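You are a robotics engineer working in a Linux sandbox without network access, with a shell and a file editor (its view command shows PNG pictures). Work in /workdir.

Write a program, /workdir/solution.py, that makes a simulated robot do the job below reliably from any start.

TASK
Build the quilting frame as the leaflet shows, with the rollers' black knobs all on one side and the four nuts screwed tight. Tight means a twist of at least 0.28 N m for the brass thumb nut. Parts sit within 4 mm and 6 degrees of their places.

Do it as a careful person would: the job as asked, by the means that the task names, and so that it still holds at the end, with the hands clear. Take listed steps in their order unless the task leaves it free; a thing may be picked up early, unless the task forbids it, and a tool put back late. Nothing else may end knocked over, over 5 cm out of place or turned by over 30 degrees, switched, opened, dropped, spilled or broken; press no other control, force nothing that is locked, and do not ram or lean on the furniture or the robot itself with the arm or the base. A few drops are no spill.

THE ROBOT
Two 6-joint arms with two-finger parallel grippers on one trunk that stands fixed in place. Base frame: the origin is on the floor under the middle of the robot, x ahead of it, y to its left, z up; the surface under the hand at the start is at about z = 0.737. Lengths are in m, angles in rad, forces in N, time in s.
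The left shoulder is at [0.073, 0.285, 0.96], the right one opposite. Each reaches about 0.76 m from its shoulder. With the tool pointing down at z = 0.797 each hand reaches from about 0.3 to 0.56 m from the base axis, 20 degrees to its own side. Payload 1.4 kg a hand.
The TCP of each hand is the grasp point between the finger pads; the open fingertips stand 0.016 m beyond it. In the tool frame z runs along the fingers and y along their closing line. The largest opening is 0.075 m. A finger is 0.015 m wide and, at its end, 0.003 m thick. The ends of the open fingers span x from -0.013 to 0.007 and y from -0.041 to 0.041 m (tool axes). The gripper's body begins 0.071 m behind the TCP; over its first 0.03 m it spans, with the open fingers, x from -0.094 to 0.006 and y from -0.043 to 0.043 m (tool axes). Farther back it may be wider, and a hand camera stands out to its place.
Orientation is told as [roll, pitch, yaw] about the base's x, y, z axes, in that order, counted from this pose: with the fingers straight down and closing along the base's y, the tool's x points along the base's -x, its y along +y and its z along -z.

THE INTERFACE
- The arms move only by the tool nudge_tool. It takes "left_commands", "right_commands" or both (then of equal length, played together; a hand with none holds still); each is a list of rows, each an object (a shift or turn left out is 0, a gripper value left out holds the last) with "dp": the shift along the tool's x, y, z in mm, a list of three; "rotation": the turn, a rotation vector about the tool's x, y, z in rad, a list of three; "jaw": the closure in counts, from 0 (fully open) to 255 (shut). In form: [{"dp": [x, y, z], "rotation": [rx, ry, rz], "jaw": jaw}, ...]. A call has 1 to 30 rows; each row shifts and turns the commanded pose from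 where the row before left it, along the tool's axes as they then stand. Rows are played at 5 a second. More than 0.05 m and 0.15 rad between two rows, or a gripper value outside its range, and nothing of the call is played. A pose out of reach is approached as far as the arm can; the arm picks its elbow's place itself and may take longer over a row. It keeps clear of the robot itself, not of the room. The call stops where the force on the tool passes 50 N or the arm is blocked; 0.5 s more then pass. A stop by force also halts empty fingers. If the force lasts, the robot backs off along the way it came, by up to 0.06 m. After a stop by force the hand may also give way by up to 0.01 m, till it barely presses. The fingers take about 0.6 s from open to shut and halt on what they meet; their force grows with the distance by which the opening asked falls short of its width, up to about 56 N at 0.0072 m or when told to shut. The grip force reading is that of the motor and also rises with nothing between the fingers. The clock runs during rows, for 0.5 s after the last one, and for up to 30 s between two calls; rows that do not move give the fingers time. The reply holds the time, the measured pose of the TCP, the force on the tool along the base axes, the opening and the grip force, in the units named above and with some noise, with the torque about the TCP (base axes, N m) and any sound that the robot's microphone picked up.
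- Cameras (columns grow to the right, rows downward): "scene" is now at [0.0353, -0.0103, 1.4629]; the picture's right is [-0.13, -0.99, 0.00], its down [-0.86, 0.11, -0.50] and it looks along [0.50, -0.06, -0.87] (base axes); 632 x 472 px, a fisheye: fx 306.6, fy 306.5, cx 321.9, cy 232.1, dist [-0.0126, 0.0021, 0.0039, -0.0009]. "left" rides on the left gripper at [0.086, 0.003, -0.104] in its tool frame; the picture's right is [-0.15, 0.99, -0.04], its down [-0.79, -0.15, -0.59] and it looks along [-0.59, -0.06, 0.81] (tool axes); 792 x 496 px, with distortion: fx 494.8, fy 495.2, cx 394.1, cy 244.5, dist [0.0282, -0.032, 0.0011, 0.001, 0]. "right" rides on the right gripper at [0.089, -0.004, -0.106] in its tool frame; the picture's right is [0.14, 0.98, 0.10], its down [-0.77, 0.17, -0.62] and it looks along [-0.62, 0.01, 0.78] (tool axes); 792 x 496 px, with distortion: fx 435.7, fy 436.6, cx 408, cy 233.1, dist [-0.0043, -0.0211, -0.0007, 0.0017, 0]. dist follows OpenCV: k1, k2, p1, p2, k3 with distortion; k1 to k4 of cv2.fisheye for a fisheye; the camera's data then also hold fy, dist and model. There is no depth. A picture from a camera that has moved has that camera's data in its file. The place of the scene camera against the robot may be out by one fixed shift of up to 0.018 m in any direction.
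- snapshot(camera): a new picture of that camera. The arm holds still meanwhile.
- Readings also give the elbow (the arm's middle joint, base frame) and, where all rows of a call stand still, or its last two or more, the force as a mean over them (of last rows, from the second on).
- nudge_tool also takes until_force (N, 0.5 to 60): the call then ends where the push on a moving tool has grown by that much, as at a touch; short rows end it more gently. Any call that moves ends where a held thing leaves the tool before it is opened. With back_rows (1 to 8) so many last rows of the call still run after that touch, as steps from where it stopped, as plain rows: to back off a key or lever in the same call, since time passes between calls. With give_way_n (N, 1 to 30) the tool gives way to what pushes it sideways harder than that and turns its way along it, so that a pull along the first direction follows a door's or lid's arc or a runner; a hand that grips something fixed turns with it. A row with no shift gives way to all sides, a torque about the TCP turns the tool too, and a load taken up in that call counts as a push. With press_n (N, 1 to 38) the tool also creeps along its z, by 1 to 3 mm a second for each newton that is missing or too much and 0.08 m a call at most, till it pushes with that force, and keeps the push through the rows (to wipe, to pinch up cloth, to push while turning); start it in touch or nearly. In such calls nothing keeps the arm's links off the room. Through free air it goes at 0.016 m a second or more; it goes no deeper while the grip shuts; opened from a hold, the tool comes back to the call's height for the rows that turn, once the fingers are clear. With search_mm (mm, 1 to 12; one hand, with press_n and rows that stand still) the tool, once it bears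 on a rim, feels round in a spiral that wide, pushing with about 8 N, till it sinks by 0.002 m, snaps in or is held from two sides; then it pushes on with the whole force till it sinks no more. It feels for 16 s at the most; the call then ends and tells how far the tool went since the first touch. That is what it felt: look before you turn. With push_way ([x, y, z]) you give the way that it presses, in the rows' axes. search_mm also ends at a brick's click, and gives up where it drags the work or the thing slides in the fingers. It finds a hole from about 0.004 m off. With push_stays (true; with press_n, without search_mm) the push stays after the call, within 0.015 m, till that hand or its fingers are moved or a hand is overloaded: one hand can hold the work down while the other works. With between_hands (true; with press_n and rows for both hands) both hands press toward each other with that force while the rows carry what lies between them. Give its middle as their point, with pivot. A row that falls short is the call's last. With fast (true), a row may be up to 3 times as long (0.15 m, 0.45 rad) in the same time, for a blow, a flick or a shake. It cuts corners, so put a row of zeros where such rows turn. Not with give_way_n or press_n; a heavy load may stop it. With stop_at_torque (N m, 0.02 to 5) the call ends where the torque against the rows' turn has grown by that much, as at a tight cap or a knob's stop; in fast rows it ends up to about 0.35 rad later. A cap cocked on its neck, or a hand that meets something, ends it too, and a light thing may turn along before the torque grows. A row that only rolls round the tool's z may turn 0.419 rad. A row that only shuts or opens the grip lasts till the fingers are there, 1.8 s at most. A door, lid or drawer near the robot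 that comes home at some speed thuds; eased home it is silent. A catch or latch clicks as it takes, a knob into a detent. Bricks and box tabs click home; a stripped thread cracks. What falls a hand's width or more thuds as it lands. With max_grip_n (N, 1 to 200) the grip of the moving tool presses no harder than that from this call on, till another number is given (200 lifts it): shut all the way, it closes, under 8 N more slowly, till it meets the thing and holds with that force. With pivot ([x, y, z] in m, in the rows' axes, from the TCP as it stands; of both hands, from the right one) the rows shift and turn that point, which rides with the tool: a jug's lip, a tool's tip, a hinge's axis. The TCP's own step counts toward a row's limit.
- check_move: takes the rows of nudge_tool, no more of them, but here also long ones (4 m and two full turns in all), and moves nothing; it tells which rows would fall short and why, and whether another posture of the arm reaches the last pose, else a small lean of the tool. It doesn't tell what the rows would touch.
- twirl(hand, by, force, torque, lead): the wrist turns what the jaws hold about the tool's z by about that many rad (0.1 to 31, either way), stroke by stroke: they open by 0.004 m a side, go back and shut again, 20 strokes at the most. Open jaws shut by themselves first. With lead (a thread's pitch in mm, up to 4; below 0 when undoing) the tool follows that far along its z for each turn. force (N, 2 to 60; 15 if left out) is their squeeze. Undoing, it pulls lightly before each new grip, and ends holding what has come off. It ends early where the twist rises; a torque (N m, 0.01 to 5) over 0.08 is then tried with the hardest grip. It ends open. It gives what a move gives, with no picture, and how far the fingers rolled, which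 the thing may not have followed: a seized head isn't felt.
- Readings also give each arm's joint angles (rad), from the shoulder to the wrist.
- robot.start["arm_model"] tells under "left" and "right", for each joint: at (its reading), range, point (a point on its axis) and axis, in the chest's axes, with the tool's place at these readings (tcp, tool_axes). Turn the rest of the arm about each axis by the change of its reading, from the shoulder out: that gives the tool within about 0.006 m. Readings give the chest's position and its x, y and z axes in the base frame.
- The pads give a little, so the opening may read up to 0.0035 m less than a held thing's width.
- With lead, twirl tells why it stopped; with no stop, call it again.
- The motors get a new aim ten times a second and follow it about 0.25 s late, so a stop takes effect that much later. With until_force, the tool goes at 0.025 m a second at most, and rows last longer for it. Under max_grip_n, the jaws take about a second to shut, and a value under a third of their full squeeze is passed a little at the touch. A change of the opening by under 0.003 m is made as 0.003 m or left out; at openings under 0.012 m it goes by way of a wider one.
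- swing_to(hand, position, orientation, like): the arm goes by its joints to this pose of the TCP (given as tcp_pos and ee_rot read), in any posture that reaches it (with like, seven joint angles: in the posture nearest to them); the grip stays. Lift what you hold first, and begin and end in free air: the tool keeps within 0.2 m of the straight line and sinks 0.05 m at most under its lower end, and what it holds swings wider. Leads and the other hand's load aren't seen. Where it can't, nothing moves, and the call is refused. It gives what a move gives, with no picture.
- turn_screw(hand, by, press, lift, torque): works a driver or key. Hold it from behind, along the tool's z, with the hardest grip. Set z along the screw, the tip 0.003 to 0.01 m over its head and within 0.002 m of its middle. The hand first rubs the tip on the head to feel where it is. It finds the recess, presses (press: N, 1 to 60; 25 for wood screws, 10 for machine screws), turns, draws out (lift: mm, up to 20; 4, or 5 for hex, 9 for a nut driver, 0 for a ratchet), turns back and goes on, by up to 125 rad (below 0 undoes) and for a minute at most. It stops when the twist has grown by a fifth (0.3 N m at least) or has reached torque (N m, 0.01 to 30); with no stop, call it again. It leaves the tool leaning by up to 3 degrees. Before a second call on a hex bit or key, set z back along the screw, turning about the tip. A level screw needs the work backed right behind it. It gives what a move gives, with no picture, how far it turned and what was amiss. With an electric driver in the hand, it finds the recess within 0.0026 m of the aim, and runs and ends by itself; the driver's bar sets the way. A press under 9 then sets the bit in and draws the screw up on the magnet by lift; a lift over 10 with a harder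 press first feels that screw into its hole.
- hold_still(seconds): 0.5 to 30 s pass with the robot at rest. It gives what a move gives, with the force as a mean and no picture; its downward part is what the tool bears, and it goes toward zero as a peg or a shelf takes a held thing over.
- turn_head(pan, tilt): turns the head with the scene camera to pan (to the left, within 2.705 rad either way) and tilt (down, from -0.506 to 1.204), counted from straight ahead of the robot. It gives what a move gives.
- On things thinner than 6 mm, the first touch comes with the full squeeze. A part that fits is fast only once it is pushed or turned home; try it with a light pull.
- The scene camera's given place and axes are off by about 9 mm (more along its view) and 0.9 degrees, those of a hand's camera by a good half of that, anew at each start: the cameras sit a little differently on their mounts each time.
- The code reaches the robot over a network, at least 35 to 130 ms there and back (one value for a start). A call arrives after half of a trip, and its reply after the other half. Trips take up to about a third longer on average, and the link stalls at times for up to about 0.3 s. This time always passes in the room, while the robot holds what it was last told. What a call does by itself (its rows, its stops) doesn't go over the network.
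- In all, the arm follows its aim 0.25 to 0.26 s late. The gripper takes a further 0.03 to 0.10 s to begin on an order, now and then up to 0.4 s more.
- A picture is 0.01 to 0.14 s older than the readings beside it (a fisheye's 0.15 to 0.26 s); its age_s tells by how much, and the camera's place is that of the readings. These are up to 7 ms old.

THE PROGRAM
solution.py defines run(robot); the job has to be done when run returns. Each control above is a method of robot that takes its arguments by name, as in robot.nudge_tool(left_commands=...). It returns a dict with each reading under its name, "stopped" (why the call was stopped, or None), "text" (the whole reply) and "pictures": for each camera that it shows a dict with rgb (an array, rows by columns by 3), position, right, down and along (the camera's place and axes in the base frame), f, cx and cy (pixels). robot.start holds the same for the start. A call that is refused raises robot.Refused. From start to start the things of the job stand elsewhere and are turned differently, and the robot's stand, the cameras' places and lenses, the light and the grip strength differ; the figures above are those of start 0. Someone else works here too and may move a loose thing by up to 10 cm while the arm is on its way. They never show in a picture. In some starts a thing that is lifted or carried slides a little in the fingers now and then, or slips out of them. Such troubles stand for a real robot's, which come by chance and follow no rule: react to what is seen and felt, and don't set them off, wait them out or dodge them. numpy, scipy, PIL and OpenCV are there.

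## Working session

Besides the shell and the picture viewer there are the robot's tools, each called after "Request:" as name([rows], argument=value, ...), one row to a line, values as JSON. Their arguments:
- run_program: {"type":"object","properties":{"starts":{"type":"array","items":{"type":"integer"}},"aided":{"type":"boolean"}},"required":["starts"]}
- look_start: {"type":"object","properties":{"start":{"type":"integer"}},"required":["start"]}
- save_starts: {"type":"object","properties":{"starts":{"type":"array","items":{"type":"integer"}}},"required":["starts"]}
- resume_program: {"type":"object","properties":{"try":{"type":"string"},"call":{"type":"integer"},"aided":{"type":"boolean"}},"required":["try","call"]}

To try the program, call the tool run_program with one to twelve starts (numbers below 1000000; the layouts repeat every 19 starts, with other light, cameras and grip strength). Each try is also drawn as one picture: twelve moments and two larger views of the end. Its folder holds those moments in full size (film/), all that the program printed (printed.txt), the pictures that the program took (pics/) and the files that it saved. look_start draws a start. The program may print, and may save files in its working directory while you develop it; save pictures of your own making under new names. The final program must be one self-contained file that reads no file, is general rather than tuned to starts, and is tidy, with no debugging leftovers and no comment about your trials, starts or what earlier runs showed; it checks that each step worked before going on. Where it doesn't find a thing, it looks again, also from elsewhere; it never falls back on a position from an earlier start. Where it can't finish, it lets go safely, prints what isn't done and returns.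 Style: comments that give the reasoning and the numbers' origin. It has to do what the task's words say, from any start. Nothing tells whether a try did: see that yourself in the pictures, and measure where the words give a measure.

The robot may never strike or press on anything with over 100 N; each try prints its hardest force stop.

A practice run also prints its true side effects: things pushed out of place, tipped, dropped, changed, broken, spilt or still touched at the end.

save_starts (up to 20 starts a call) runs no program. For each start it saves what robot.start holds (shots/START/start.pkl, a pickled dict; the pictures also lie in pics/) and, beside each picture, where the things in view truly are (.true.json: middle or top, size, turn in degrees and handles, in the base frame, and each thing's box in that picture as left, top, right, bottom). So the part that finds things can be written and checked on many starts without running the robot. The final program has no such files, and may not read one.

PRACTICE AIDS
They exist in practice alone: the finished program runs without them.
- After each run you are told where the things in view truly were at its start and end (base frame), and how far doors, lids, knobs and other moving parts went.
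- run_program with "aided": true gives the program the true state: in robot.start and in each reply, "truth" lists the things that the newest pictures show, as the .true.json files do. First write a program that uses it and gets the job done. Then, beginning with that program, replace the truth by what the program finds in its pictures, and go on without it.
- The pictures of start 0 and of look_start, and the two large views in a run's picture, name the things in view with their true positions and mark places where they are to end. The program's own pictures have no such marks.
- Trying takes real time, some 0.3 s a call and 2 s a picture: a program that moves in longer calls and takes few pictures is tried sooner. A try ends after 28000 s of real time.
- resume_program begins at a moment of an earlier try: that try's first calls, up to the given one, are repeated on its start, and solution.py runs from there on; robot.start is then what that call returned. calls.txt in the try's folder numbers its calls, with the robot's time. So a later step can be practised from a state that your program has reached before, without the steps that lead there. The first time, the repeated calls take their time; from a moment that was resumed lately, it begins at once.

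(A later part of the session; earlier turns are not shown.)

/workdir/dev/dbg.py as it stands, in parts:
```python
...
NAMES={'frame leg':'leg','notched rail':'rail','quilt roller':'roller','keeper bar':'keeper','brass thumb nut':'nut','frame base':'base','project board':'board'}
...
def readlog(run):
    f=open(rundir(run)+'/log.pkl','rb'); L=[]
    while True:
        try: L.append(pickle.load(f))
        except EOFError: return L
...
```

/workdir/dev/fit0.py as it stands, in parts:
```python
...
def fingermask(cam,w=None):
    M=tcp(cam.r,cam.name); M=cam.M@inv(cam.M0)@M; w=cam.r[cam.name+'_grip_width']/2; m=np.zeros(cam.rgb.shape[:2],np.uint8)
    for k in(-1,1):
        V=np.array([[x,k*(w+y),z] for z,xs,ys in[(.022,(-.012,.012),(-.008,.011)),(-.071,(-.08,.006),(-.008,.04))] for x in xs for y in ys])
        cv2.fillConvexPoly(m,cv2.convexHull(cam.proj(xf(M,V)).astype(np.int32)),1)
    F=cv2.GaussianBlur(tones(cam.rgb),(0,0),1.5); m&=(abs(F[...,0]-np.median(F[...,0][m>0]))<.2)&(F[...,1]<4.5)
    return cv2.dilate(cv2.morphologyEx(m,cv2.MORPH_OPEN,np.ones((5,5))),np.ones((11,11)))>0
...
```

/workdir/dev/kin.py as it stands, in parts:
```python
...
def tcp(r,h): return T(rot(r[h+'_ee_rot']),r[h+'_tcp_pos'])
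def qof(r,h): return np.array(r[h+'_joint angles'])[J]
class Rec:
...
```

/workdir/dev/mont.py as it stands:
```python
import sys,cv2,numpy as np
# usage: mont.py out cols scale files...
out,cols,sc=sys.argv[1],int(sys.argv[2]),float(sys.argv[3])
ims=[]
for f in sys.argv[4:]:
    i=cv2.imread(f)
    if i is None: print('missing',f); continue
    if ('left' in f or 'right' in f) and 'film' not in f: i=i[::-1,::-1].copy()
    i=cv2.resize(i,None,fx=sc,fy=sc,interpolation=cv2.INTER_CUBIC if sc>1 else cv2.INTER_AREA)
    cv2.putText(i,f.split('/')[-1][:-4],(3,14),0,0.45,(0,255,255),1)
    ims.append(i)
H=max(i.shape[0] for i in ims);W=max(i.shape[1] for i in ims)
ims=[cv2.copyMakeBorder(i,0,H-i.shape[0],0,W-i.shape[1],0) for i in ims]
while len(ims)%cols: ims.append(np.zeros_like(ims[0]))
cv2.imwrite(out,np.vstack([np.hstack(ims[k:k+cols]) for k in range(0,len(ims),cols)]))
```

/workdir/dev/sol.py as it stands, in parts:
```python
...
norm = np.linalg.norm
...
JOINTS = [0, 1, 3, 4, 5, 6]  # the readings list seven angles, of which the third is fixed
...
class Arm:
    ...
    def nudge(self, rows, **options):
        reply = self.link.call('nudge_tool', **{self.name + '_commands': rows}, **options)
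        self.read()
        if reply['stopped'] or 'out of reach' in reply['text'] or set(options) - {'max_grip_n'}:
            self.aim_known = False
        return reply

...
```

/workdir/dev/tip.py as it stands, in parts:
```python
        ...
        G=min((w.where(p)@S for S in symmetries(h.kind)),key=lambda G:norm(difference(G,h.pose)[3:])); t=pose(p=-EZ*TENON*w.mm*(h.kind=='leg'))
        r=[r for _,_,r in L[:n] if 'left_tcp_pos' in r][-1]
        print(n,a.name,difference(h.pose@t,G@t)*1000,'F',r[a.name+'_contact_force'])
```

```bash
cd /workdir && cat src/e_find.py; cat src/b_pic.py
```

```text
# ------------------------------------------------------------------------------------------
# Finding things whose place is unknown
# ------------------------------------------------------------------------------------------
TABLE_HEIGHT = .737  # as told, to within a centimetre or so; the filter refines it


class PlanView:
    """A picture redrawn as seen from above on a level plane; rows go along y, columns along x."""
    CELL = 2 * MM

    def __init__(self, picture, middle, half):
        x, y = np.meshgrid(*(np.arange(-h, h, self.CELL) for h in half))
        points = np.stack([x, y, 0 * x], -1) + middle
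        pixels = picture.project(points)
        shown = picture.inside(pixels, 2) & ((points - picture.pose[:3, 3]) @ picture.pose[:3, 2] > .03)
        shown[:2, :2] |= not shown.any()
        window = np.ix_(shown.any(1), shown.any(0))
        self.points, self.shown = points[window], shown[window]
        self.colours = cv2.blur(picture.colours(pixels[window]), (3, 3))

    def sweep(self, image, yaws, rate):
        """Best rating and its yaw for each cell; rate sees the image with that yaw along its rows."""
        h, w = image.shape[:2]
        best, best_yaw = np.full((h, w), -np.inf, np.float32), np.zeros((h, w))
        for yaw in yaws:
            c, s = abs(np.cos(yaw)), abs(np.sin(yaw))
            size = int(w * c + h * s) + 2, int(w * s + h * c) + 2
            A = cv2.getRotationMatrix2D((w / 2, h / 2), yaw / DEG, 1)
            A[:, 2] += (np.array(size) - (w, h)) / 2
            rating = rate(cv2.warpAffine(image, A, size, borderMode=cv2.BORDER_REPLICATE))
            rating = cv2.warpAffine(rating, A, (w, h), flags=cv2.INTER_LINEAR | cv2.WARP_INVERSE_MAP)
            best_yaw[rating > best] = yaw
            best = np.maximum(best, rating)
        return np.where(self.shown, best, -np.inf), best_yaw

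    def peaks(self, rating, yaws, count):
        tops = np.argwhere((rating == cv2.dilate(rating, np.ones((13, 13)))) & (rating > 0))
        tops = sorted(map(tuple, tops), key=lambda cell: -rating[cell])[:count]
        return [(rating[cell], self.points[cell], yaws[cell]) for cell in tops]


def slid(image, dx, dy):
    """The image's values at an offset, in cells, from each cell."""
    return np.roll(image, (-round(dy), -round(dx)), (0, 1))


def strangeness(colours, ground):
    """From 0 to 1, how unlike the ground about it each cell of a ground is, by the measure of
    that ground's own grain."""
    residual = colours - np.median(colours[ground], 0)
    odd = ((residual / [.08, .08, .4]) ** 2).sum(2)
    for _ in range(3):
        weight = (ground / (1 + (odd / 8) ** 2))[..., None]
        residual = colours - cv2.blur(weight * colours, (45, 45)) / (cv2.blur(weight, (45, 45))[..., None] + 1e-9)
        grain = np.cov(residual[ground].T, aweights=weight[ground][:, 0]) + np.diag([.006, .006, .03]) ** 2
        odd = (residual @ np.linalg.inv(grain) * residual).sum(2)
    return odd / (odd + 16)


def kin(colours, material, slack):
    """Whether colours, counted from the mat's, are about as near to a material's as to any other."""
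    colours = np.minimum(colours, COLOURS[BRASS][1])
    misses = {m: norm((colours - c) * [1, 1, .2], axis=-1) for m, c in COLOURS.items()}
    return misses[material] < np.min(list(misses.values()), 0) + slack


def rate_oblong(image, length, width):
    """How much more an image holds in a rectangle of this size (cells) than beside it and than
    beyond its ends; the grain, a rim or a shadow's edge goes on there."""
    along, across = int(length * .48) * 2 + 1, int(width * .45) * 2 + 1
    strips, caps = cv2.blur(image, (along, 3)), cv2.blur(image, (7, across))
    sides = sum(slid(strips, 0, k * (width / 2 + 6)) for k in (-1, 1))
    ends = sum(slid(caps, k * (length / 2 + 7), 0) for k in (-1, 1))
    return cv2.blur(image, (along, across)) - .3 * np.maximum(sides, ends) - .1 * (sides + ends)


# Length and width (mm) of what stands out of each part as it lies.
FOOTPRINTS = dict(rail=(BAR_LENGTH, RAIL_HEIGHT), keeper=(BAR_LENGTH, BAR_WIDTH - 2), leg=(LEG_BODY + TENON, LEG_SIDE),
                  roller=(ROLLER_BODY - 20, ROLLER_DIAMETER), nut=(NUT_DIAMETER, NUT_DIAMETER))
# The ways it can lie: its turn, and how far its footprint's middle then is from its origin (mm).
ATTITUDES = dict(
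    leg=[(k * np.pi / 2 * EY, k * (LEG_BODY - TENON / 2) / 2) for k in (1, -1)],
    rail=[(k * np.pi / 2 * EX, 0) for k in (0, 1, -1, 2)],
    keeper=[(k * np.pi / 2 * EX, 0) for k in (0, 1)],
    roller=[(k * np.pi * EZ, 0) for k in (0, 1)],
    nut=[(k * np.pi * EX, 0) for k in (0, 1)])
BARS = 'keeper', 'rail'
PROOF = 8  # evidence of a find: wrong ones stay under 7, a part in full view has 15 to 80, a nut 10


class Finder:
    """Proposes poses from a plan view and lets the filter's edge fit judge them."""

    def __init__(self, world):
        self.world, self.mat_colours, self.newest = world, {}, (None, None)

    def right_colour(self, picture, body):
        """Whether what shows in a body's place has its colour."""
        if picture.arm not in self.mat_colours:
            return True
        scenery, eye = self.world.scenery(picture), picture.pose[:3, 3]
        points = apply(body.pose, SKINS[body.kind] * .7 * self.world.scale)
        _, owner, material, _ = cast(scenery, eye, points - eye)
        pixels = picture.project(points[(owner // 100 == scenery.index(body)) & (material == body.solids[0].material)])
        pixels = pixels[picture.inside(pixels)]
        return len(pixels) > 8 and kin(np.median(picture.colours(pixels[None])[0], 0) - self.mat_colours[picture.arm],
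                                       body.solids[0].material, .02)

    def unexplained(self, picture):
        """A plan view at half a lying part's height, how strange each of its cells looks, and
        where a ground should show.  Also notes the mat's colour, which tells the camera's cast."""
        w, eye = self.world, picture.pose[:3, 3]
        view = PlanView(picture, w.board.pose[:3, 3] + .006 * EZ, (.33, .66))
        _, owner, _, normal = cast(w.scenery(picture), eye, view.points.reshape(-1, 3) - eye)
        owner = np.where(view.shown.ravel() & (normal[:, 2] > .9), owner, 0).reshape(view.shown.shape)
        strange, bare = np.zeros(owner.shape), np.zeros(owner.shape, bool)
        for which in (-1, 1, 100):  # the table, the mat, the base
            ground = cv2.erode(np.uint8(owner == which), np.ones((3, 3))) > 0
            if ground.sum() > 500:
                strange, bare = strange + ground * strangeness(view.colours, ground), bare | ground
                if which == 1:
                    self.mat_colours[picture.arm] = np.median(view.colours[ground], 0)
        return view, strange, bare

    def board(self, picture):
        """The blue mat is colder than the table around it and than the base on it."""
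        w, view = self.world, PlanView(picture, [.5, 0, TABLE_HEIGHT + BOARD_SIZE[2] * MM], (.4, .8))

        def rate(warmth):
            def total(length, width):
                size = tuple(int(v * w.mm / view.CELL / 2) * 2 + 1 for v in (length, width))
                return cv2.blur(warmth, size, borderType=cv2.BORDER_REPLICATE) * length * width, length * width
            (outer, n2), (mat, n1) = total(BOARD_SIZE[0] + 30, BOARD_SIZE[1] + 30), total(*BOARD_SIZE[:2])
            base, n0 = total(*BASE_SIZE[:2])
            base = slid(base, BASE_X * w.mm / view.CELL, 0)
            return (outer - mat) / (n2 - n1) + base / n0 - 2 * (mat - base) / (n1 - n0)

        warmth = view.colours[..., :2].sum(2)
        warmth = np.clip(warmth - np.percentile(warmth[view.shown], 2), 0, .45)
        for _, point, yaw in view.peaks(*view.sweep(warmth, np.arange(-20, 21, 1.5) * DEG, rate), 3):
            before = w.save()
            w.put(w.board, None, flat(point, yaw), spread(10, 10, 0, 2))
            w.put(w.base, w.board, w.on(w.board, flat([BASE_X * MM, 0, BASE_SIZE[2] * MM])), spread(4, 0, 0, 1))
            if w.fit_best(picture, w.scenery(picture), [w.board, w.base], 9) > GOOD_MATCH:
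                return True
            w.restore(before)
        return False

    def proposals(self, picture, kind):
        """Spots and yaws at which something like a part shows, the likeliest first."""
        w = self.world
        if self.newest[0] is not picture:
            self.newest = picture, self.unexplained(picture)
        view, strange, bare = self.newest[1]
        if picture.arm not in self.mat_colours:
            return []
        coloured = kin(view.colours - self.mat_colours[picture.arm], SHAPES[kind][0].material, .06)
        image = np.float32(np.where(bare, strange * (.5 + .5 * coloured), .25))
        length, width = np.array(FOOTPRINTS[kind]) * w.mm / view.CELL
        rating, yaws = view.sweep(image, np.arange(0, np.pi, 4.5 / length), lambda i: rate_oblong(i, length, width))
        # Far from the board it is more likely the leaflet or the floor that looks strange.
        away = box_distance(apply(inverse(w.board.pose), view.points.reshape(-1, 3)), *w.board.bounds)
        rating = rating - np.clip(4 * (away - .05), 0, .3).reshape(rating.shape)
        return [(point, yaw) for value, point, yaw in view.peaks(rating, yaws, 30) if value > .2]

    def explained(self, point):
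        """Whether a part is known to lie at a point."""
        return any(box_distance(apply(inverse(b.pose), [point]) / b.scale, *b.bounds)[0] < .006
                   for b in self.world.known()[2:])

    def guesses(self, picture, body, point, yaw):
        """For each way of lying: the body, its pose if its middle shows at a point, and its spread."""
        w, eye, kind = self.world, picture.pose[:3, 3], body.kind
        for vector, offset in ATTITUDES[kind]:
            M = pose(turn(yaw * EZ) @ turn(vector), point)
            for _ in range(2):  # slide along the ray to the height at which it rests
                middle = eye + (point - eye) * (M[2, 3] - eye[2]) / (point[2] - eye[2])
                M = w.rest(kind, pose(M[:3, :3], middle - turn(yaw * EZ)[:, 0] * offset * w.mm))
            outline = apply(M, SKINS[kind] * w.scale)
            leans = np.ptp(w.floors(outline)) > MM  # it lies across the board's or the base's rim
            if picture.inside(picture.project(outline), 0).mean() > .97 or body.relative is not None:
                yield body, M, spread(5, .5 + 3 * leans, 6 * leans, 0 if kind == 'nut' else 2.5)

    def choose(self, picture, guesses, needed):
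        """Adopt the guess with the most evidence, if that is more than needed."""
        w = self.world
        before = best = w.save()
        for body, M, deviations in list(guesses):
            w.restore(before)
            w.put(body, w.board, M, deviations)
            w.fit_best(picture, w.scenery(picture), [body], 6 if deviations[3] else 3)
            print('         try', body.kind, M[:2, 3].round(2).tolist(), np.round(body.marks, 2).tolist(), self.right_colour(picture, body))
            if body.match > GOOD_MATCH - .05 and body.evidence > needed and self.right_colour(picture, body):
                best, needed = w.save(), body.evidence + 2  # the likelier ways of lying come first
        w.restore(best)
        w.aim_camera(picture)

    def parts(self, picture, proof=PROOF):
        """Seek all missing parts in a hand's picture.  In some light the two kinds of bar look
        much alike, so both are tried wherever one of them may lie."""
        w, tried = self.world, []
        for kind in (kind for kind in FOOTPRINTS if w.missing(kind)):
            alike = BARS if kind in BARS else (kind,)
            spots = (spot for spot in self.proposals(picture, kind) if not self.explained(spot[0])
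                     and all(kinds != alike or norm(spot[0] - point) > .01 for kinds, point in tried))
            for point, yaw in itertools.islice(spots, len(w.missing(kind)) + 2):
                tried.append((alike, point))
                bodies = [w.missing(k)[0] for k in alike if w.missing(k) and w.missing(kind)]
                self.choose(picture, [guess for body in bodies for guess in self.guesses(picture, body, point, yaw)],
                            proof / (2 if kind == 'nut' else 1))

    def review(self, picture, part):
        """From close by, make sure on which face a bar or a nut lies."""
        if part.kind in (*BARS, 'nut'):
            guesses = self.guesses(picture, part, part.pose[:3, 3], yaw_of(part.pose))
            self.choose(picture, guesses, 1.3 * max(part.evidence, 0) + PROOF / 2)
# ------------------------------------------------------------------------------------------
# Pictures
# ------------------------------------------------------------------------------------------
NEAR = .25
TONE_WEIGHT = np.array([1.0, 0.3])  # lightness counts less than warmth, as shadows change it


def tones_of(rgb):
    logs = np.log(rgb + 8)
    return np.stack([logs[..., 0] - logs[..., 2], logs[..., 1]], -1)


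def lookup(image, pixels):
    return cv2.remap(image, pixels.astype(np.float32), None, cv2.INTER_LINEAR,
                     borderMode=cv2.BORDER_REPLICATE)


class Picture:
    def __init__(self, data, arm=None):
        axes = np.array([data['right'], data['down'], data['along']]).T
        self.read = pose(Rotation.from_matrix(axes).as_matrix(), data['position'])
        self.pose, self.arm = self.read, arm
        self.focal = np.array([data['f'], data.get('fy', data['f'])])
        self.centre = np.array([data['cx'], data['cy']])
        self.fisheye = data.get('model') == 'fisheye'
        self.dist = np.array(data.get('dist', np.zeros(5)), float)
        self.rgb = np.asarray(data['rgb'], np.float32)
        self.tones = tones_of(self.rgb)
        self.size = np.array(self.rgb.shape[1::-1])
        self.blurs = {}

    def blurred(self, sigma):
        if sigma not in self.blurs:
            self.blurs[sigma] = cv2.GaussianBlur(self.tones, (0, 0), sigma)
        return self.blurs[sigma]

    def project(self, points):
        P = (np.asarray(points) - self.pose[:3, 3]) @ self.pose[:3, :3]
        z, k = np.maximum(P[..., 2], 1e-3), self.dist
        x, y = P[..., 0] / z, P[..., 1] / z
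        if self.fisheye:
            r = np.hypot(x, y) + 1e-9
            t = np.arctan(r) ** 2
            gain = np.sqrt(t) * (1 + t * (k[0] + t * (k[1] + t * (k[2] + t * k[3])))) / r
            u, v = x * gain, y * gain
        else:
            t = np.minimum(x * x + y * y, 1.6)  # the polynomial folds back outside the picture
            gain = 1 + t * (k[0] + t * (k[1] + t * k[4]))
            u = x * gain + 2 * k[2] * x * y + k[3] * (t + 2 * x * x)
            v = y * gain + 2 * k[3] * x * y + k[2] * (t + 2 * y * y)
        return np.stack([u, v], -1) * self.focal + self.centre

    def rays(self, pixels):
        """Directions through pixels, scaled to a depth of 1."""
        K = np.array([[self.focal[0], 0, self.centre[0]], [0, self.focal[1], self.centre[1]], EZ])
        undistort = cv2.fisheye.undistortPoints if self.fisheye else cv2.undistortPoints
        xy = undistort(np.array(pixels, float).reshape(-1, 1, 2), K, self.dist).reshape(-1, 2)
        return np.c_[xy, np.ones(len(xy))] @ self.pose[:3, :3].T

    def colours(self, pixels):
        """In the terms of COLOURS."""
        r, g, b = np.moveaxis(np.log(lookup(cv2.blur(self.rgb, (1, 1) if self.fisheye else (3, 3)), pixels) + 4), -1, 0)
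        return np.stack([r - g, g - b, g], -1)

    def inside(self, pixels, margin=5):
        return ((pixels > margin) & (pixels < self.size - 1 - margin)).all(-1)


class Edges:
    """The edge points of some bodies that a picture should show, and the tone step at each."""

    def __init__(self, picture, bodies, wanted):
        eye = picture.pose[:3, 3]
        samples = [b.samples(eye, 5 / picture.focal[0]) for b in wanted]
        points, tangents, insets, owner = (np.concatenate(column) for column in zip(*samples))
        owner += np.repeat([100 * bodies.index(b) for b in wanted], [len(s[0]) for s in samples])
        pixels = picture.project(points)
        along = picture.project(points + 1e-4 * tangents) - pixels
        depth = (points - eye) @ picture.pose[:3, 2]
        length = norm(along, axis=1) + 1e-12
        normals = np.c_[-along[:, 1], along[:, 0]] / length[:, None]
        k = np.flatnonzero((depth > .03) & picture.inside(pixels)
                           & (length * depth / picture.focal[0] > .25e-4))
        self.step, self.unlike = np.zeros((0, 2)), np.zeros(0, bool)
        if len(k):
            # Two rays on each side tell what meets there, and that no second edge is so near
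            # that the two would blur into one.
            near, far = (.6, 1.8) if picture.fisheye else (1, 3.2)
            probes = np.vstack([pixels[k] + d * normals[k] for d in (-far, -near, near, far)])
            hit, who, material, normal = (a.reshape(4, len(k), *a.shape[1:])
                                          for a in cast(bodies, eye, picture.rays(probes)))
            same = material[:3] == material[1:]
            alike = same & (((normal[:3] * normal[1:]).sum(2) > .6) | (material[:3] == FINGER))
            # Close by, a side that is seen nearly edge on does not spoil the outline beside it.
            alike |= same & ~same[1] & (depth[k] < NEAR)
            good = (((who[1:3] == owner[k]) & (abs(hit[1:3] - depth[k]) < .008)).any(0)
                    & (hit[1:3] > depth[k] - .008).all(0) & (material != UNKNOWN).all(0)
                    & alike[0] & ~alike[1] & alike[2])
            tone = TONES[material]
            tone[..., 1] += SIDE_SHADE * (normal[..., 2].clip(0) - 1) * (material < HOLE)
            material[material == TABLE] = LIGHT  # the table may well be of the same pale wood
            self.step, self.unlike = (tone[3] - tone[0])[good], (material[0] != material[3])[good]
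            k = k[good]
        self.points, self.normals = (points + insets)[k], normals[k]
        self.pixels = picture.project(self.points)
        self.body = owner[k] // 100
        # How surely each should show; a crease within one material is often lit alike on both sides.
        self.strength = np.clip((self.step ** 2) @ TONE_WEIGHT / .15, .15, np.where(self.unlike, 1, .3))
        self.slope = np.stack([(picture.project(self.points + 1e-5 * e) - self.pixels) / 1e-5
                               for e in np.eye(3)], -1)  # pixels per metre

    def candidates(self, picture, reach):
        """The four likeliest picture edges along each normal: offsets (px) and weights."""
        s = np.arange(-reach - 3, reach + 3.01, .5)
        along = np.c_[self.normals[:, 1], -self.normals[:, 0]][:, None]
        line = self.pixels[:, None] + s[:, None] * self.normals[:, None]
        profile = sum(lookup(picture.rgb, line + d * along) for d in (-1.5, -.5, .5, 1.5)) / 4
        slope = 2 * norm(gaussian_filter1d(profile, 1.8, axis=1, order=1), axis=2)
        smooth = gaussian_filter1d(profile, 1.5, axis=1)
        before, here, after = slope[:, 4:-6], slope[:, 5:-5], slope[:, 6:-4]
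        peak = (here > before) & (here >= after)
        offset = s[5:-5] + peak * .25 * (before - after) / np.minimum(before - 2 * here + after, -1e-6)
        contrast = np.clip((here / (smooth[:, 5:-5].mean(2) + 30) - .025) / .1, 0, 1)
        # Where two clearly different materials meet, the step must also go the right way,
        # unless glare has bleached one of them.
        tones = tones_of(smooth)
        size = (self.step ** 2) @ TONE_WEIGHT
        agree = ((tones[:, 10:] - tones[:, :-10]) * (self.step * TONE_WEIGHT)[:, None]).sum(2)
        agree = np.clip(1.8 * agree / np.maximum(size, 1e-3)[:, None], 0, 1)
        trust = (np.clip(size / .25, 0, 1) * self.unlike * (smooth.max((1, 2)) < 240))[:, None]
        weight = peak * contrast * (1 - trust + trust * agree)
        best = np.argsort(-weight, axis=1)[:, :4]
        return np.take_along_axis(offset, best, 1), np.take_along_axis(weight, best, 1)

    def search(self, picture, motion, rng, signed, tries=500):
        """Cross-entropy search for the unit-normal state change that fits best, from coarse
        to fine; motion gives each point's pixel shift for each state.  Unless signed, any step
        counts, as the hand's shadow can turn the expected one round."""
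        k = rng.permutation(len(motion))[:260]
        pixels, normals, step = self.pixels[k], self.normals[k], self.step[k]
        U, S, V = np.linalg.svd(motion[k].reshape(2 * len(k), -1), full_matrices=False)
        n = int(np.clip((S / np.sqrt(len(k)) > .5).sum(), 2, 8))
        shifts = (U[:, :n] * S[:n]).T
        want = step * TONE_WEIGHT / np.maximum((step ** 2) @ TONE_WEIGHT, .15)[:, None]
        mean, spread = np.zeros(n), 1.5 * np.eye(n)
        widest = min(S[0] / np.sqrt(len(k)), 4 if picture.fisheye else 10 if signed else 5)
        sizes = [s for s in (10, 7, 5, 3.5, 2.5, 1.8, 1.3) if s <= max(widest, 2.5)]
        for size in sizes[:1] + sizes:
            trial = rng.multivariate_normal(mean, spread, tries)
            trial[0] = mean
            at = pixels + (trial @ shifts).reshape(tries, -1, 2)
            image = picture.blurred(.6 * size)
            found = lookup(image, at + size * normals) - lookup(image, at - size * normals)
            if signed:
                score = np.clip((found * want).sum(2), -.3, .8)
            else:
                score = np.minimum(abs(found) @ np.float32([3, 2]), .8)
            score = score.mean(1) - .002 * (trial ** 2).sum(1)
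            best = trial[np.argsort(-score)[:24]]
            mean, spread = best.mean(0), .75 * np.cov(best.T) + .25 * spread
        return mean @ V[:n]


def nearest_edges(offsets, weights, expected, sigma):
    """Soft choice among candidates: the offset, and the belief that it is the edge at all."""
    p = weights * np.exp(-.5 * ((offsets - expected[:, None]) / np.reshape(sigma, (-1, 1))) ** 2)
    total = p.sum(1)
    return (p * offsets).sum(1) / (total + 1e-12), total / (total + .12)
```

```bash
cd /workdir && cat dev/stub.py; cat dev/lg.py; cat dev/track.py; sed -n 1,200p dev/dbg.py
```

```text
import sys; sys.path.insert(0,'/workdir/dev')
from dbg import *
run=logged(sol.run)
import sys,re,glob
d=glob.glob('/workdir/runs/'+sys.argv[1])[0]; a,b=int(sys.argv[2]),int(sys.argv[3]); n=0; out=''
for l in open(d+'/log.txt'):
    m=re.search(r'#(\d+)',l)
    if m: n=int(m.group(1))
    if a<=n<=b and (not l.startswith('         try') or len(sys.argv)>4):
        l=re.sub(r' s=\S+ f=\S+ \(\S+\)','',l); l=re.sub(r'\s+',' ',re.sub(r'(\.\d\d)\d+',r'\1',l)).replace('[ ','[').replace(' ]',']').strip()
        out+=('; ' if l.startswith(('lower','seen','wiggled','stroke')) else '\n')+l[:260]
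print(out)
"""print when things truly moved, interleaved with the main log lines"""
import sys,re; sys.path.insert(0,'/workdir/dev')
from dbg import *
run=sys.argv[1]; name=sys.argv[2] if len(sys.argv)>2 else 'frame base'; thr=float(sys.argv[3]) if len(sys.argv)>3 else 2
ev=[]; last=None
for i,(n,k,r) in enumerate(readlog(run)):
    for t in r.get('truth') or []:
        if t['name']==name and r.get('pictures'):
            v=np.r_[np.array(t['centre'])*1000,t['yaw']]
            if last is None or norm((v-last)*[1,1,1,2])>thr: ev.append((i,'%s %s'%(name[6:],v if last is None else v-last))); last=v
n=0
for l in open(rundir(run)+'/log.txt'):
    m=re.search(r'#(\d+)',l)
    if m: n=int(m.group(1))
    if l.startswith(('TAKE','SCREW','Trying')): ev.append((n+.5,re.sub(r'(\.\d)\d+',r'\1',l.strip())[:70]))
print('; '.join('%d %s'%e for e in sorted(ev,key=lambda e:e[0])))
"""Development hooks: logging, overlays, checkpoints. Not part of the final program."""
import sys, os, pickle, time, glob
os.environ.setdefault('OPENBLAS_NUM_THREADS','1')
sys.path.insert(0,'/workdir/dev')
import sol
from sol import *
np.set_printoptions(precision=1,suppress=True,linewidth=170)
NAMES={'frame leg':'leg','notched rail':'rail','quilt roller':'roller','keeper bar':'keeper','brass thumb nut':'nut','frame base':'base','project board':'board'}
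class Rec:
    def __init__(s,robot,n0=0):
        s.robot=robot; s.start=robot.start; s.Refused=robot.Refused; s.n=n0; s.truth=robot.start.get('truth')
        s.f=open('log.pkl','wb'); s.put('start',{},robot.start)
    def put(s,n,k,r):
        r=dict(r); r['pictures']={c:{a:b for a,b in p.items() if a!='rgb'} for c,p in r.get('pictures',{}).items()}
        pickle.dump((n,k,r),s.f); s.f.flush()
    def __getattr__(s,n):
        if n.startswith('__'): raise AttributeError(n)
        def f(**k):
            try: r=getattr(s.robot,n)(**k)
            except s.Refused as e: print('   REFUSED',n,e); raise
            s.n+=1; s.put(n,k,r); s.truth=r.get('truth',s.truth)
            ex=[l for l in r['text'].split('\n') if not l.startswith(('t:','left_','right_','chest','head pan','taken','left joints allow','right joints allow'))]
            if ex or r['stopped']: print('   #%d %s:'%(s.n,n),r['stopped'],'|'.join(ex)[:400])
            return r
        return f
def overlay(w,pic,sc=1):
    scn=w.scenery(pic)
    E=Edges(pic,scn,[b for b in scn if b.kind not in ('arm','robot')])
    im=cv2.resize(pic.rgb[...,::-1].astype(np.uint8),None,fx=sc,fy=sc,interpolation=cv2.INTER_CUBIC)
    if len(E.pixels):
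        o,wt=E.candidates(pic,4); _,bel=nearest_edges(o,wt,0*o[:,0],1.2)
        for p,b in zip(E.pixels,bel): cv2.circle(im,tuple((((p+.5)*sc-.5)*16).round().astype(int)),14,(0,255,0) if b>.4 else (0,0,255),-1,cv2.LINE_AA,4)
    return im[::-1,::-1].copy() if pic.arm else im
def dump(obj,link,f):
    r=link.robot; link.robot=None; b=getattr(obj[0],'builder',None)
    if b: keep=b.finder.newest,b.planner.memo; b.finder.newest,b.planner.memo=(None,None),{}
    try: pickle.dump(obj,open(f,'wb'))
    finally:
        link.robot=r
        if b: b.finder.newest,b.planner.memo=keep
_absorb=World.absorb
SAVE=[True]
def absorb(w,pic,*a,**k):
    n=getattr(w.link.robot,'n',0); name=pic.arm.name if pic.arm else 'scene'; t=time.process_time()
    if SAVE[0]:
        os.makedirs('dbg',exist_ok=True); rgb,tn,bl=pic.rgb,pic.tones,pic.blurs
        pic.rgb=cv2.imencode('.jpg',rgb.astype(np.uint8),[1,98,cv2.IMWRITE_JPEG_SAMPLING_FACTOR,0x111111])[1]; pic.tones=None; pic.blurs={}
        dump((w,pic,a,k),w.link,'dbg/%04d.pkl'%n); pic.rgb,pic.tones,pic.blurs=rgb,tn,bl
    before={b:b.relative for b in w.known()}; h=pic.pose.copy()
    _absorb(w,pic,*a,**k)
    d=difference(pic.pose,h); s=''
    for b in w.known():
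        if b.seen>6:
            e=difference(b.relative,before[b]); big=norm(e[:3])>.001 or norm(e[3:])>.017
            if big or b.match<.65 or isinstance(b.parent,Arm): s+=' %s%d:%.2f/%d'%(b.kind[:3],w.bodies.index(b),b.match,b.seen)+('%s%s'%(e[:3]*1000,e[3:]/DEG) if big else '')
    T=getattr(w.link.robot,'truth',None)
    if T and pic.arm and pic.arm.held: s+=' '+held_error(w,pic.arm.held,T)
    print('  look #%d %s cam %.1fmm %.2fdeg s=%.4f f=%.2f (%.1fs)'%(n,name,norm(d[:3])*1000,norm(d[3:])/DEG,w.scale,pic.arm.fingers.match if pic.arm else 0,time.process_time()-t),s)
    if SAVE[0]: cv2.imwrite('dbg/%04d.jpg'%n,overlay(w,pic),[1,88])
World.absorb=absorb
def loadlook(run,n):
    w,pic,a,k=pickle.load(open(rundir(run)+'/dbg/%04d.pkl'%n,'rb'))
    pic.rgb=cv2.imdecode(pic.rgb,1).astype(np.float32); pic.tones=tones_of(pic.rgb); SAVE[0]=False
    for b in w.bodies: b.solids=SHAPES[b.kind]; b.__dict__.setdefault('marks',(0,0,0))
    for x in w.arms:
        x.fingers.__dict__.setdefault('marks',(0,0,0))
        if not hasattr(x,'leads'): x.leads,x.leads_P=LEADS.ravel(),np.diag(LEADS_SPREAD.ravel()**2)
    return w,pic,a,k
def from_truth(w,things):
    """rough start values from the truth, for experiments"""
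    g={}
    for t in things: g.setdefault(NAMES[t['name']],[]).append(t)
    w.scale=g['roller'][0]['size'][0]/.302; yaw=g['roller'][0]['yaw']*DEG
    r=np.mean([t['centre'] for t in g['roller']],0); l=np.mean([t['centre'] for t in g['leg']],0); c=(r*395+l*338)/733; c[2]=g['nut'][0]['foot_top_z'][0]
    w.put(w.board,None,flat(c,yaw),spread(3,2,0,.7))
    w.put(w.base,w.board,w.on(w.board,flat([.035,0,.02])),spread(1,0,0,.5))
    for k in ('leg','rail','roller','keeper','nut'):
        for b,t in zip([b for b in w.bodies if b.kind==k],g[k]):
            p=np.array(t['centre'])
            if k=='leg': p[2]=c[2]+20*w.mm
            if k=='roller': p=p-turn(EZ*t['yaw']*DEG)[:,0]*4.5*w.mm
            w.put(b,w.board,flat(p,t['yaw']*DEG),spread(2,.5,0,1*(k!='nut')))
def compare(w,truth):
    out=[]
    for t in truth:
        k=NAMES[t['name']]; off={'leg':51,'base':-10,'board':7}.get(k,0)
        ds=[apply(b.pose,[0,0,off*w.mm])-t['centre'] for b in w.known(k)]
        if ds: out.append('%s%s'%(k[:3],min(ds,key=norm)*1000))
    print('  vs truth',*out)
def resume(robot,run,n):
    w,pic,a,k=loadlook(run,n); w.link.robot=Rec(robot,n); w.absorb(pic,*a,**k); SAVE[0]=True
    return w,w.link.robot
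OFF={'leg':[0,0,50.8],'base':[0,0,-10],'roller':[4.7,0,0]}
def held_error(w,h,T):
    def err(b):
        c=apply(b.pose,np.array(OFF.get(b.kind,[0,0,0]))*w.mm); ts=[t for t in T if NAMES.get(t['name'])==b.kind]
        if not ts: return None,None
        t=min(ts,key=lambda t:norm(c-t['centre'])); return (c-t['centre'])*1000,t
    e,t=err(h)
    if t is None: return ''
    refs=sorted([b for b in w.known()[1:] if b is not h],key=lambda b:norm(b.pose[:3,3]-h.pose[:3,3]))[:5]
    r=[x for x in (err(b)[0] for b in refs) if x is not None and norm(x)<15]
    return 'ERR%s tilt %s/%.1f'%(e-(np.mean(r[:3],0) if r else 0),t['tilt'],np.arccos(min(1,abs(h.pose[2,2])))/DEG)
def start(robot):
    b=Builder(Rec(robot)); b.world.builder=b; return b
def again(robot,run,n):
    w,r=resume(robot,run,n); return w.builder
def rundir(run):
    return glob.glob('/workdir/runs/'+(run if isinstance(run,str) else '%03d_*'%run))[0]
def readlog(run):
    f=open(rundir(run)+'/log.pkl','rb'); L=[]
    while True:
        try: L.append(pickle.load(f))
        except EOFError: return L
def truth_at(run,n=None):
    """latest known truth of each thing (by clustering over the replies up to n)"""
    T=[]
    for _,_,r in readlog(run)[:n]:
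        for t in r.get('truth') or []:
            if t['name'] in NAMES: T=[u for u in T if u['name']!=t['name'] or norm(np.subtract(u['centre'],t['centre']))>.015]+[t]
    return T
def to_world(w,T):
    """rigid map from true coordinates to the filter's, by legs and rollers"""
    A,B=[],[]
    for t in T:
        k=NAMES[t['name']]
        if k in ('leg','roller','nut'):
            c=min([apply(b.pose,np.array(OFF.get(k,[0,0,0]))*w.mm) for b in w.known(k)]+[np.zeros(3)],key=lambda c:norm(c-t['centre']))
            if norm(c-t['centre'])<.028: A.append(t['centre']); B.append(c)
    A,B=np.array(A),np.array(B); a,b=A-A.mean(0),B-B.mean(0)
    R=turn(EZ*np.arctan2((a[:,0]*b[:,1]-a[:,1]*b[:,0]).sum(),(a[:,:2]*b[:,:2]).sum()))
    return pose(R,B.mean(0)-R@A.mean(0))
def logged(run):
    """send prints to a file, so that the tool's reply stays short"""
    def f(robot):
        out=sys.stdout; sys.stdout=open('log.txt','w',buffering=1); t=time.time()
        try: run(robot)
        except Exception:
            import traceback; e=traceback.format_exc(); print(e); print('! CRASH',e.strip().split('\n')[-1])
        finally:
            sys.stdout=out
            print(*[l.strip()[:110] for l in open('log.txt') if l.startswith(('Trying','Giving','Not done','The ','!'))][-12:],'real %.0f s, cpu %.0f s'%(time.time()-t,time.process_time()),sep='\n')
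    return f
_init=Builder.__init__
def _binit(s,robot):
    _init(s,robot if isinstance(robot,Rec) else Rec(robot)); s.world.builder=s
Builder.__init__=_binit
```

```bash
cd /workdir && for r in 141 142 73; do grep -n -B3 -A3 "does not get to" runs/029_start$r/log.txt | grep -v "   try" | cut -c1-200 | head -24; echo ---; done
```

```text
425-  look #873 right cam 1.3mm 0.12deg s=0.9696 f=0.85 (0.1s) 
426:Trying again, as the hand does not get to a nut.
427-  look #882 scene cam 0.5mm 0.03deg s=0.9696 f=0.00 (0.9s)  leg5:0.48/18 nut14:0.30/20
428-TAKE nut 14 right True 15.000000000213843 0.026178350759560036
429-  look #886 right cam 2.3mm 0.25deg s=0.9695 f=0.83 (0.8s)  nut14:0.08/52
---
396-  look #434 right cam 0.8mm 0.16deg s=0.9419 f=0.87 (1.1s)  leg3:0.43/29 rol8:0.59/33
397:Trying again, as the hand does not get to a keeper.
398-  look #443 scene cam 0.3mm 0.04deg s=0.9419 f=0.00 (0.3s)  leg2:0.63/6
399-TAKE keeper 9 right False 45.00028525285849 0.018837881566066906
400-  look #446 right cam 1.2mm 0.25deg s=0.9420 f=0.86 (0.1s) 
--
749-  look #1326 right cam 0.9mm 0.16deg s=0.9404 f=0.87 (0.1s) 
750:Trying again, as the hand does not get to a nut.
751-  look #1335 scene cam 0.3mm 0.02deg s=0.9404 f=0.00 (4.6s)  leg5:0.51/23 nut15:0.02/17
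752-TAKE nut 14 right True 22.50000187285781 0.025390242833227415
753-  look #1339 right cam 0.6mm 0.12deg s=0.9404 f=0.86 (0.6s)  rol10:0.51/7 nut15:0.05/50
---
315-  look #578 right cam 0.3mm 0.10deg s=0.9834 f=0.71 (0.3s) 
316:Trying again, as the hand does not get to a nut.
317-  look #588 scene cam 1.2mm 0.07deg s=0.9834 f=0.00 (0.9s)  leg5:0.51/10 nut16:0.00/22
318-TAKE nut 12 right True 30.000000000099238 0.026550498671927224
319-  look #592 right cam 0.8mm 0.16deg s=0.9833 f=0.80 (0.7s)  nut16:0.00/53
--
454-  look #935 left cam 0.8mm 0.21deg s=0.9831 f=0.78 (0.2s)  rai7:0.62/9
455:Trying again, as the hand does not get to a nut.
456-  look #944 scene cam 0.2mm 0.01deg s=0.9831 f=0.00 (0.9s)  leg4:0.59/25
457-TAKE nut 14 left False 14.121762802281701 0.026543886072126627
458-  look #948 left cam 1.2mm 0.20deg s=0.9830 f=0.81 (2.2s)  rai7:0.64/15 rol8:0.60/30
---
```

```bash
cd /workdir && cat > dev/calls.py <<'E'
"""per call: rows, tcp read (mm), force, joints aim-minus-read"""
import sys; sys.path.insert(0,'/workdir/dev')
from dbg import *
run=sys.argv[1]; a,b=int(sys.argv[2]),int(sys.argv[3]); side=sys.argv[4]; name=sys.argv[5] if len(sys.argv)>5 else None
L=readlog(run)
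for i in range(a,b+1):
    n,k,r=L[i]
    if side+'_tcp_pos' not in r: print(i,n); continue
    rows=k.get(side+'_commands',[]); s=''
    if name and r.get('pictures'):
        ts=[t for t in r.get('truth',[]) if NAMES.get(t['name'])==name]
        if ts:
            t=min(ts,key=lambda t:norm(np.subtract(t['centre'],r[side+'_tcp_pos']))); s='%s %s %s'%(np.array(t['centre'])*1000,t['yaw'],t['tilt'])
    dq=(np.array(r[side+'_joint angles'])-np.array(L[i-1][2].get(side+'_joint angles',r[side+'_joint angles'])))[JOINTS]*1000
    print(i,n[:5],len(rows),[x['jaw'] for x in rows if 'jaw' in x] or '',np.array(r[side+'_tcp_pos'])*1000,'dq',dq.round().astype(int).tolist(),'F',np.round(r[side+'_contact_force']).astype(int).tolist(),'w%.1f'%(r[side+'_grip_width']*1000),r['stopped'] or '',s)
E
python dev/calls.py 029_start141 869 882 right nut; python dev/calls.py 029_start73 574 588 right nut;  python dev/calls.py 029_start73 931 942 left nut
```

```text
869 nudge 30  [ 329.6 -136.9  850.1] dq [1358, 54, 504, -785, 49, 320] F [8, 4, -1] w44.6  
870 nudge 8  [385.7 -94.  811.6] dq [16, 300, -249, -65, 1, 0] F [-7, -5, 2] w44.6  
871 snapshot
872 nudge 5  [384.4 -91.5 789.1] dq [0, 0, 0, 0, 0, 0] F [1, 0, 3] w44.6  
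873 snapshot
874 nudge 4  [380.3 -88.6 775.6] dq [0, 0, 0, 0, 0, 0] F [0, -3, 3] w44.6  
875 nudge 2  [383.6 -86.9 776.5] dq [6, -2, 1, -15, 12, 0] F [6, 4, -2] w44.6  
876 nudge 2  [381.6 -86.3 776.2] dq [0, -2, 2, 2, -9, 2] F [7, 3, -4] w44.6  
877 nudge 2  [381.  -84.8 776.4] dq [8, 2, -2, 0, 11, 3] F [2, -1, -4] w44.6  
878 nudge 2  [378.1 -83.9 776.2] dq [2, 0, 2, 8, -7, 7] F [4, 1, -3] w44.6  
879 nudge 8  [380.7 -89.  809.1] dq [-12, -73, -42, 117, 3, -12] F [-1, 1, -5] w44.6  
880 nudge 30  [ 296.5 -547.1  999.5] dq [-1372, -96, -637, 960, -50, -312] F [-7, 8, -6] w44.6  
881 nudge 7  [ 246.6 -497.5  996.3] dq [4, -294, 388, -99, 0, 0] F [7, -6, 3] w44.6  
882 snapshot
574 nudge 30  [293.4 -37.  865.6] dq [1539, 68, 442, -879, -342, -655] F [2, 0, 4] w44.8  
575 nudge 5  [292.8 -38.5 797.4] dq [-1, 133, 152, -309, 3, 4] F [1, 0, 5] w44.8  
576 snapshot
577 nudge 4  [291.  -37.9 774.6] dq [0, 0, 0, 0, 0, 0] F [1, -1, 5] w44.8  
578 snapshot
579 nudge 3  [292.  -34.4 771.7] dq [0, 0, 0, 0, 0, 0] F [0, 0, 6] w44.8  
580 nudge 2  [293.2 -36.3 769.4] dq [2, 6, 0, -3, 22, 3] F [-2, -4, 3] w44.8  
581 nudge 2  [292.7 -36.6 768.7] dq [0, 1, 0, 3, -5, -2] F [-3, -4, 5] w44.5  
582 nudge 2  [292.7 -36.7 768.6] dq [-4, 2, -2, 0, -3, 0] F [-3, -4, 6] w44.5  
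583 nudge 2  [292.4 -36.1 768.9] dq [2, -2, 0, -2, -2, 2] F [-3, -4, 1] w44.5  
584 nudge 8  [296.6 -41.1 795.3] dq [-16, -73, -40, 133, 2, -17] F [-1, 2, -6] w44.8  
585 nudge 8  [299.1 -46.2 824.3] dq [-15, -75, -44, 133, 0, -12] F [-1, 1, -6] w44.8  
586 nudge 30  [ 252.  -486.3  993.7] dq [-1501, -124, -567, 1057, 350, 696] F [-5, 7, -5] w44.8  
587 nudge 2  [ 252.  -486.2  993.7] dq [0, 0, 0, 0, 0, 0] F [-4, 6, -6] w44.8  
588 snapshot
931 nudge 30  [531.4  50.3 896.9] dq [1216, 936, -1087, -171, -192, 313] F [-10, 4, 0] w34.6  
932 nudge 7  [518.5  46.2 846.1] dq [16, 92, 16, -7, -2, 10] F [1, 1, 4] w34.6  
933 snapshot
934 nudge 7  [513.7  47.  817.1] dq [0, 0, 0, 0, 0, 0] F [17, -7, -1] w34.6  
935 snapshot
936 nudge 4  [511.6  47.8 800.1] dq [0, 0, 0, 0, 0, 0] F [2, 0, 3] w34.6  
937 nudge 3  [515.8  42.7 803.1] dq [4, 18, -47, 13, -9, 1] F [-15, 7, 2] w34.6  
938 nudge 3  [512.7  44.6 799.4] dq [0, 10, -7, 15, 5, 2] F [-16, 9, 0] w34.6  
939 nudge 3  [514.1  44.6 800.9] dq [0, 14, -35, 23, 2, -9] F [-17, 8, 0] w34.6  
940 nudge 3  [515.5  42.9 802.9] dq [0, 26, -59, 35, -3, 6] F [-13, 7, 0] w34.6  
941 nudge 9  [522.6  47.  856.4] dq [-13, 4, -220, 180, -4, -14] F [1, -2, -1] w34.6  
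942 nudge 30  [345.6 504.4 986.3] dq [-1049, -768, 839, 120, 161, -269] F [6, 2, 0] w34.6  
```

```bash
cd /workdir && python dev/mont.py pics/a.png 3 0.62 runs/029_start141/dbg/0871.jpg runs/029_start141/dbg/0873.jpg runs/029_start141/dbg/0886.jpg runs/029_start73/dbg/0576.jpg runs/029_start73/dbg/0578.jpg runs/029_start73/dbg/0592.jpg runs/029_start142/dbg/1324.jpg runs/029_start142/dbg/1326.jpg runs/029_start142/dbg/1339.jpg; python - <<'E'
import sys; sys.path.insert(0,'/workdir/dev')
from dbg import *
for run,ns in (('029_start141',(871,873,882,886)),('029_start73',(576,578,588,592)),('029_start142',(1324,1326,1335,1339))):
    L=readlog(run)
    for n in ns: print(run,n,[((np.array(t['centre'])*1000).round().tolist(),t['tilt']) for t in L[n][2]['truth'] if 'nut' in t['name']])
E
```

```text
029_start141 871 [([614.0, 101.0, 884.0], 0), ([469.0, 106.0, 884.0], 0), ([377.0, -86.0, 762.0], 0), ([606.0, -155.0, 884.0], 0)]
029_start141 873 [([614.0, 101.0, 884.0], 0), ([469.0, 106.0, 884.0], 0), ([377.0, -86.0, 762.0], 0), ([606.0, -155.0, 884.0], 0)]
029_start141 882 [([614.0, 101.0, 884.0], 0), ([469.0, 106.0, 884.0], 0), ([378.0, -81.0, 768.0], 90), ([606.0, -155.0, 884.0], 0)]
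029_start141 886 [([614.0, 101.0, 884.0], 0), ([469.0, 106.0, 884.0], 0), ([378.0, -81.0, 768.0], 90), ([606.0, -155.0, 884.0], 0)]
029_start73 576 [([503.0, 238.0, 885.0], 0), ([296.0, 133.0, 761.0], 0), ([294.0, 79.0, 761.0], 0), ([288.0, -20.0, 761.0], 0)]
029_start73 578 [([503.0, 238.0, 885.0], 0), ([296.0, 133.0, 761.0], 0), ([294.0, 79.0, 761.0], 0), ([288.0, -20.0, 761.0], 0)]
029_start73 588 [([503.0, 238.0, 885.0], 0), ([296.0, 133.0, 761.0], 0), ([294.0, 79.0, 761.0], 0), ([330.0, -102.0, 761.0], 0)]
029_start73 592 [([503.0, 238.0, 885.0], 0), ([296.0, 133.0, 761.0], 0), ([294.0, 79.0, 761.0], 0), ([330.0, -102.0, 761.0], 0)]
029_start142 1324 [([618.0, 215.0, 883.0], 0), ([476.0, 223.0, 883.0], 0), ([358.0, 100.0, 764.0], 0), ([604.0, -35.0, 883.0], 0)]
029_start142 1326 [([618.0, 215.0, 883.0], 0), ([476.0, 223.0, 883.0], 0), ([358.0, 100.0, 764.0], 0), ([604.0, -35.0, 883.0], 0)]
029_start142 1335 [([618.0, 215.0, 883.0], 0), ([476.0, 223.0, 883.0], 0), ([343.0, 98.0, 754.0], 0), ([604.0, -35.0, 883.0], 0)]
029_start142 1339 [([618.0, 215.0, 883.0], 0), ([476.0, 223.0, 883.0], 0), ([343.0, 98.0, 754.0], 0), ([604.0, -35.0, 883.0], 0)]
```

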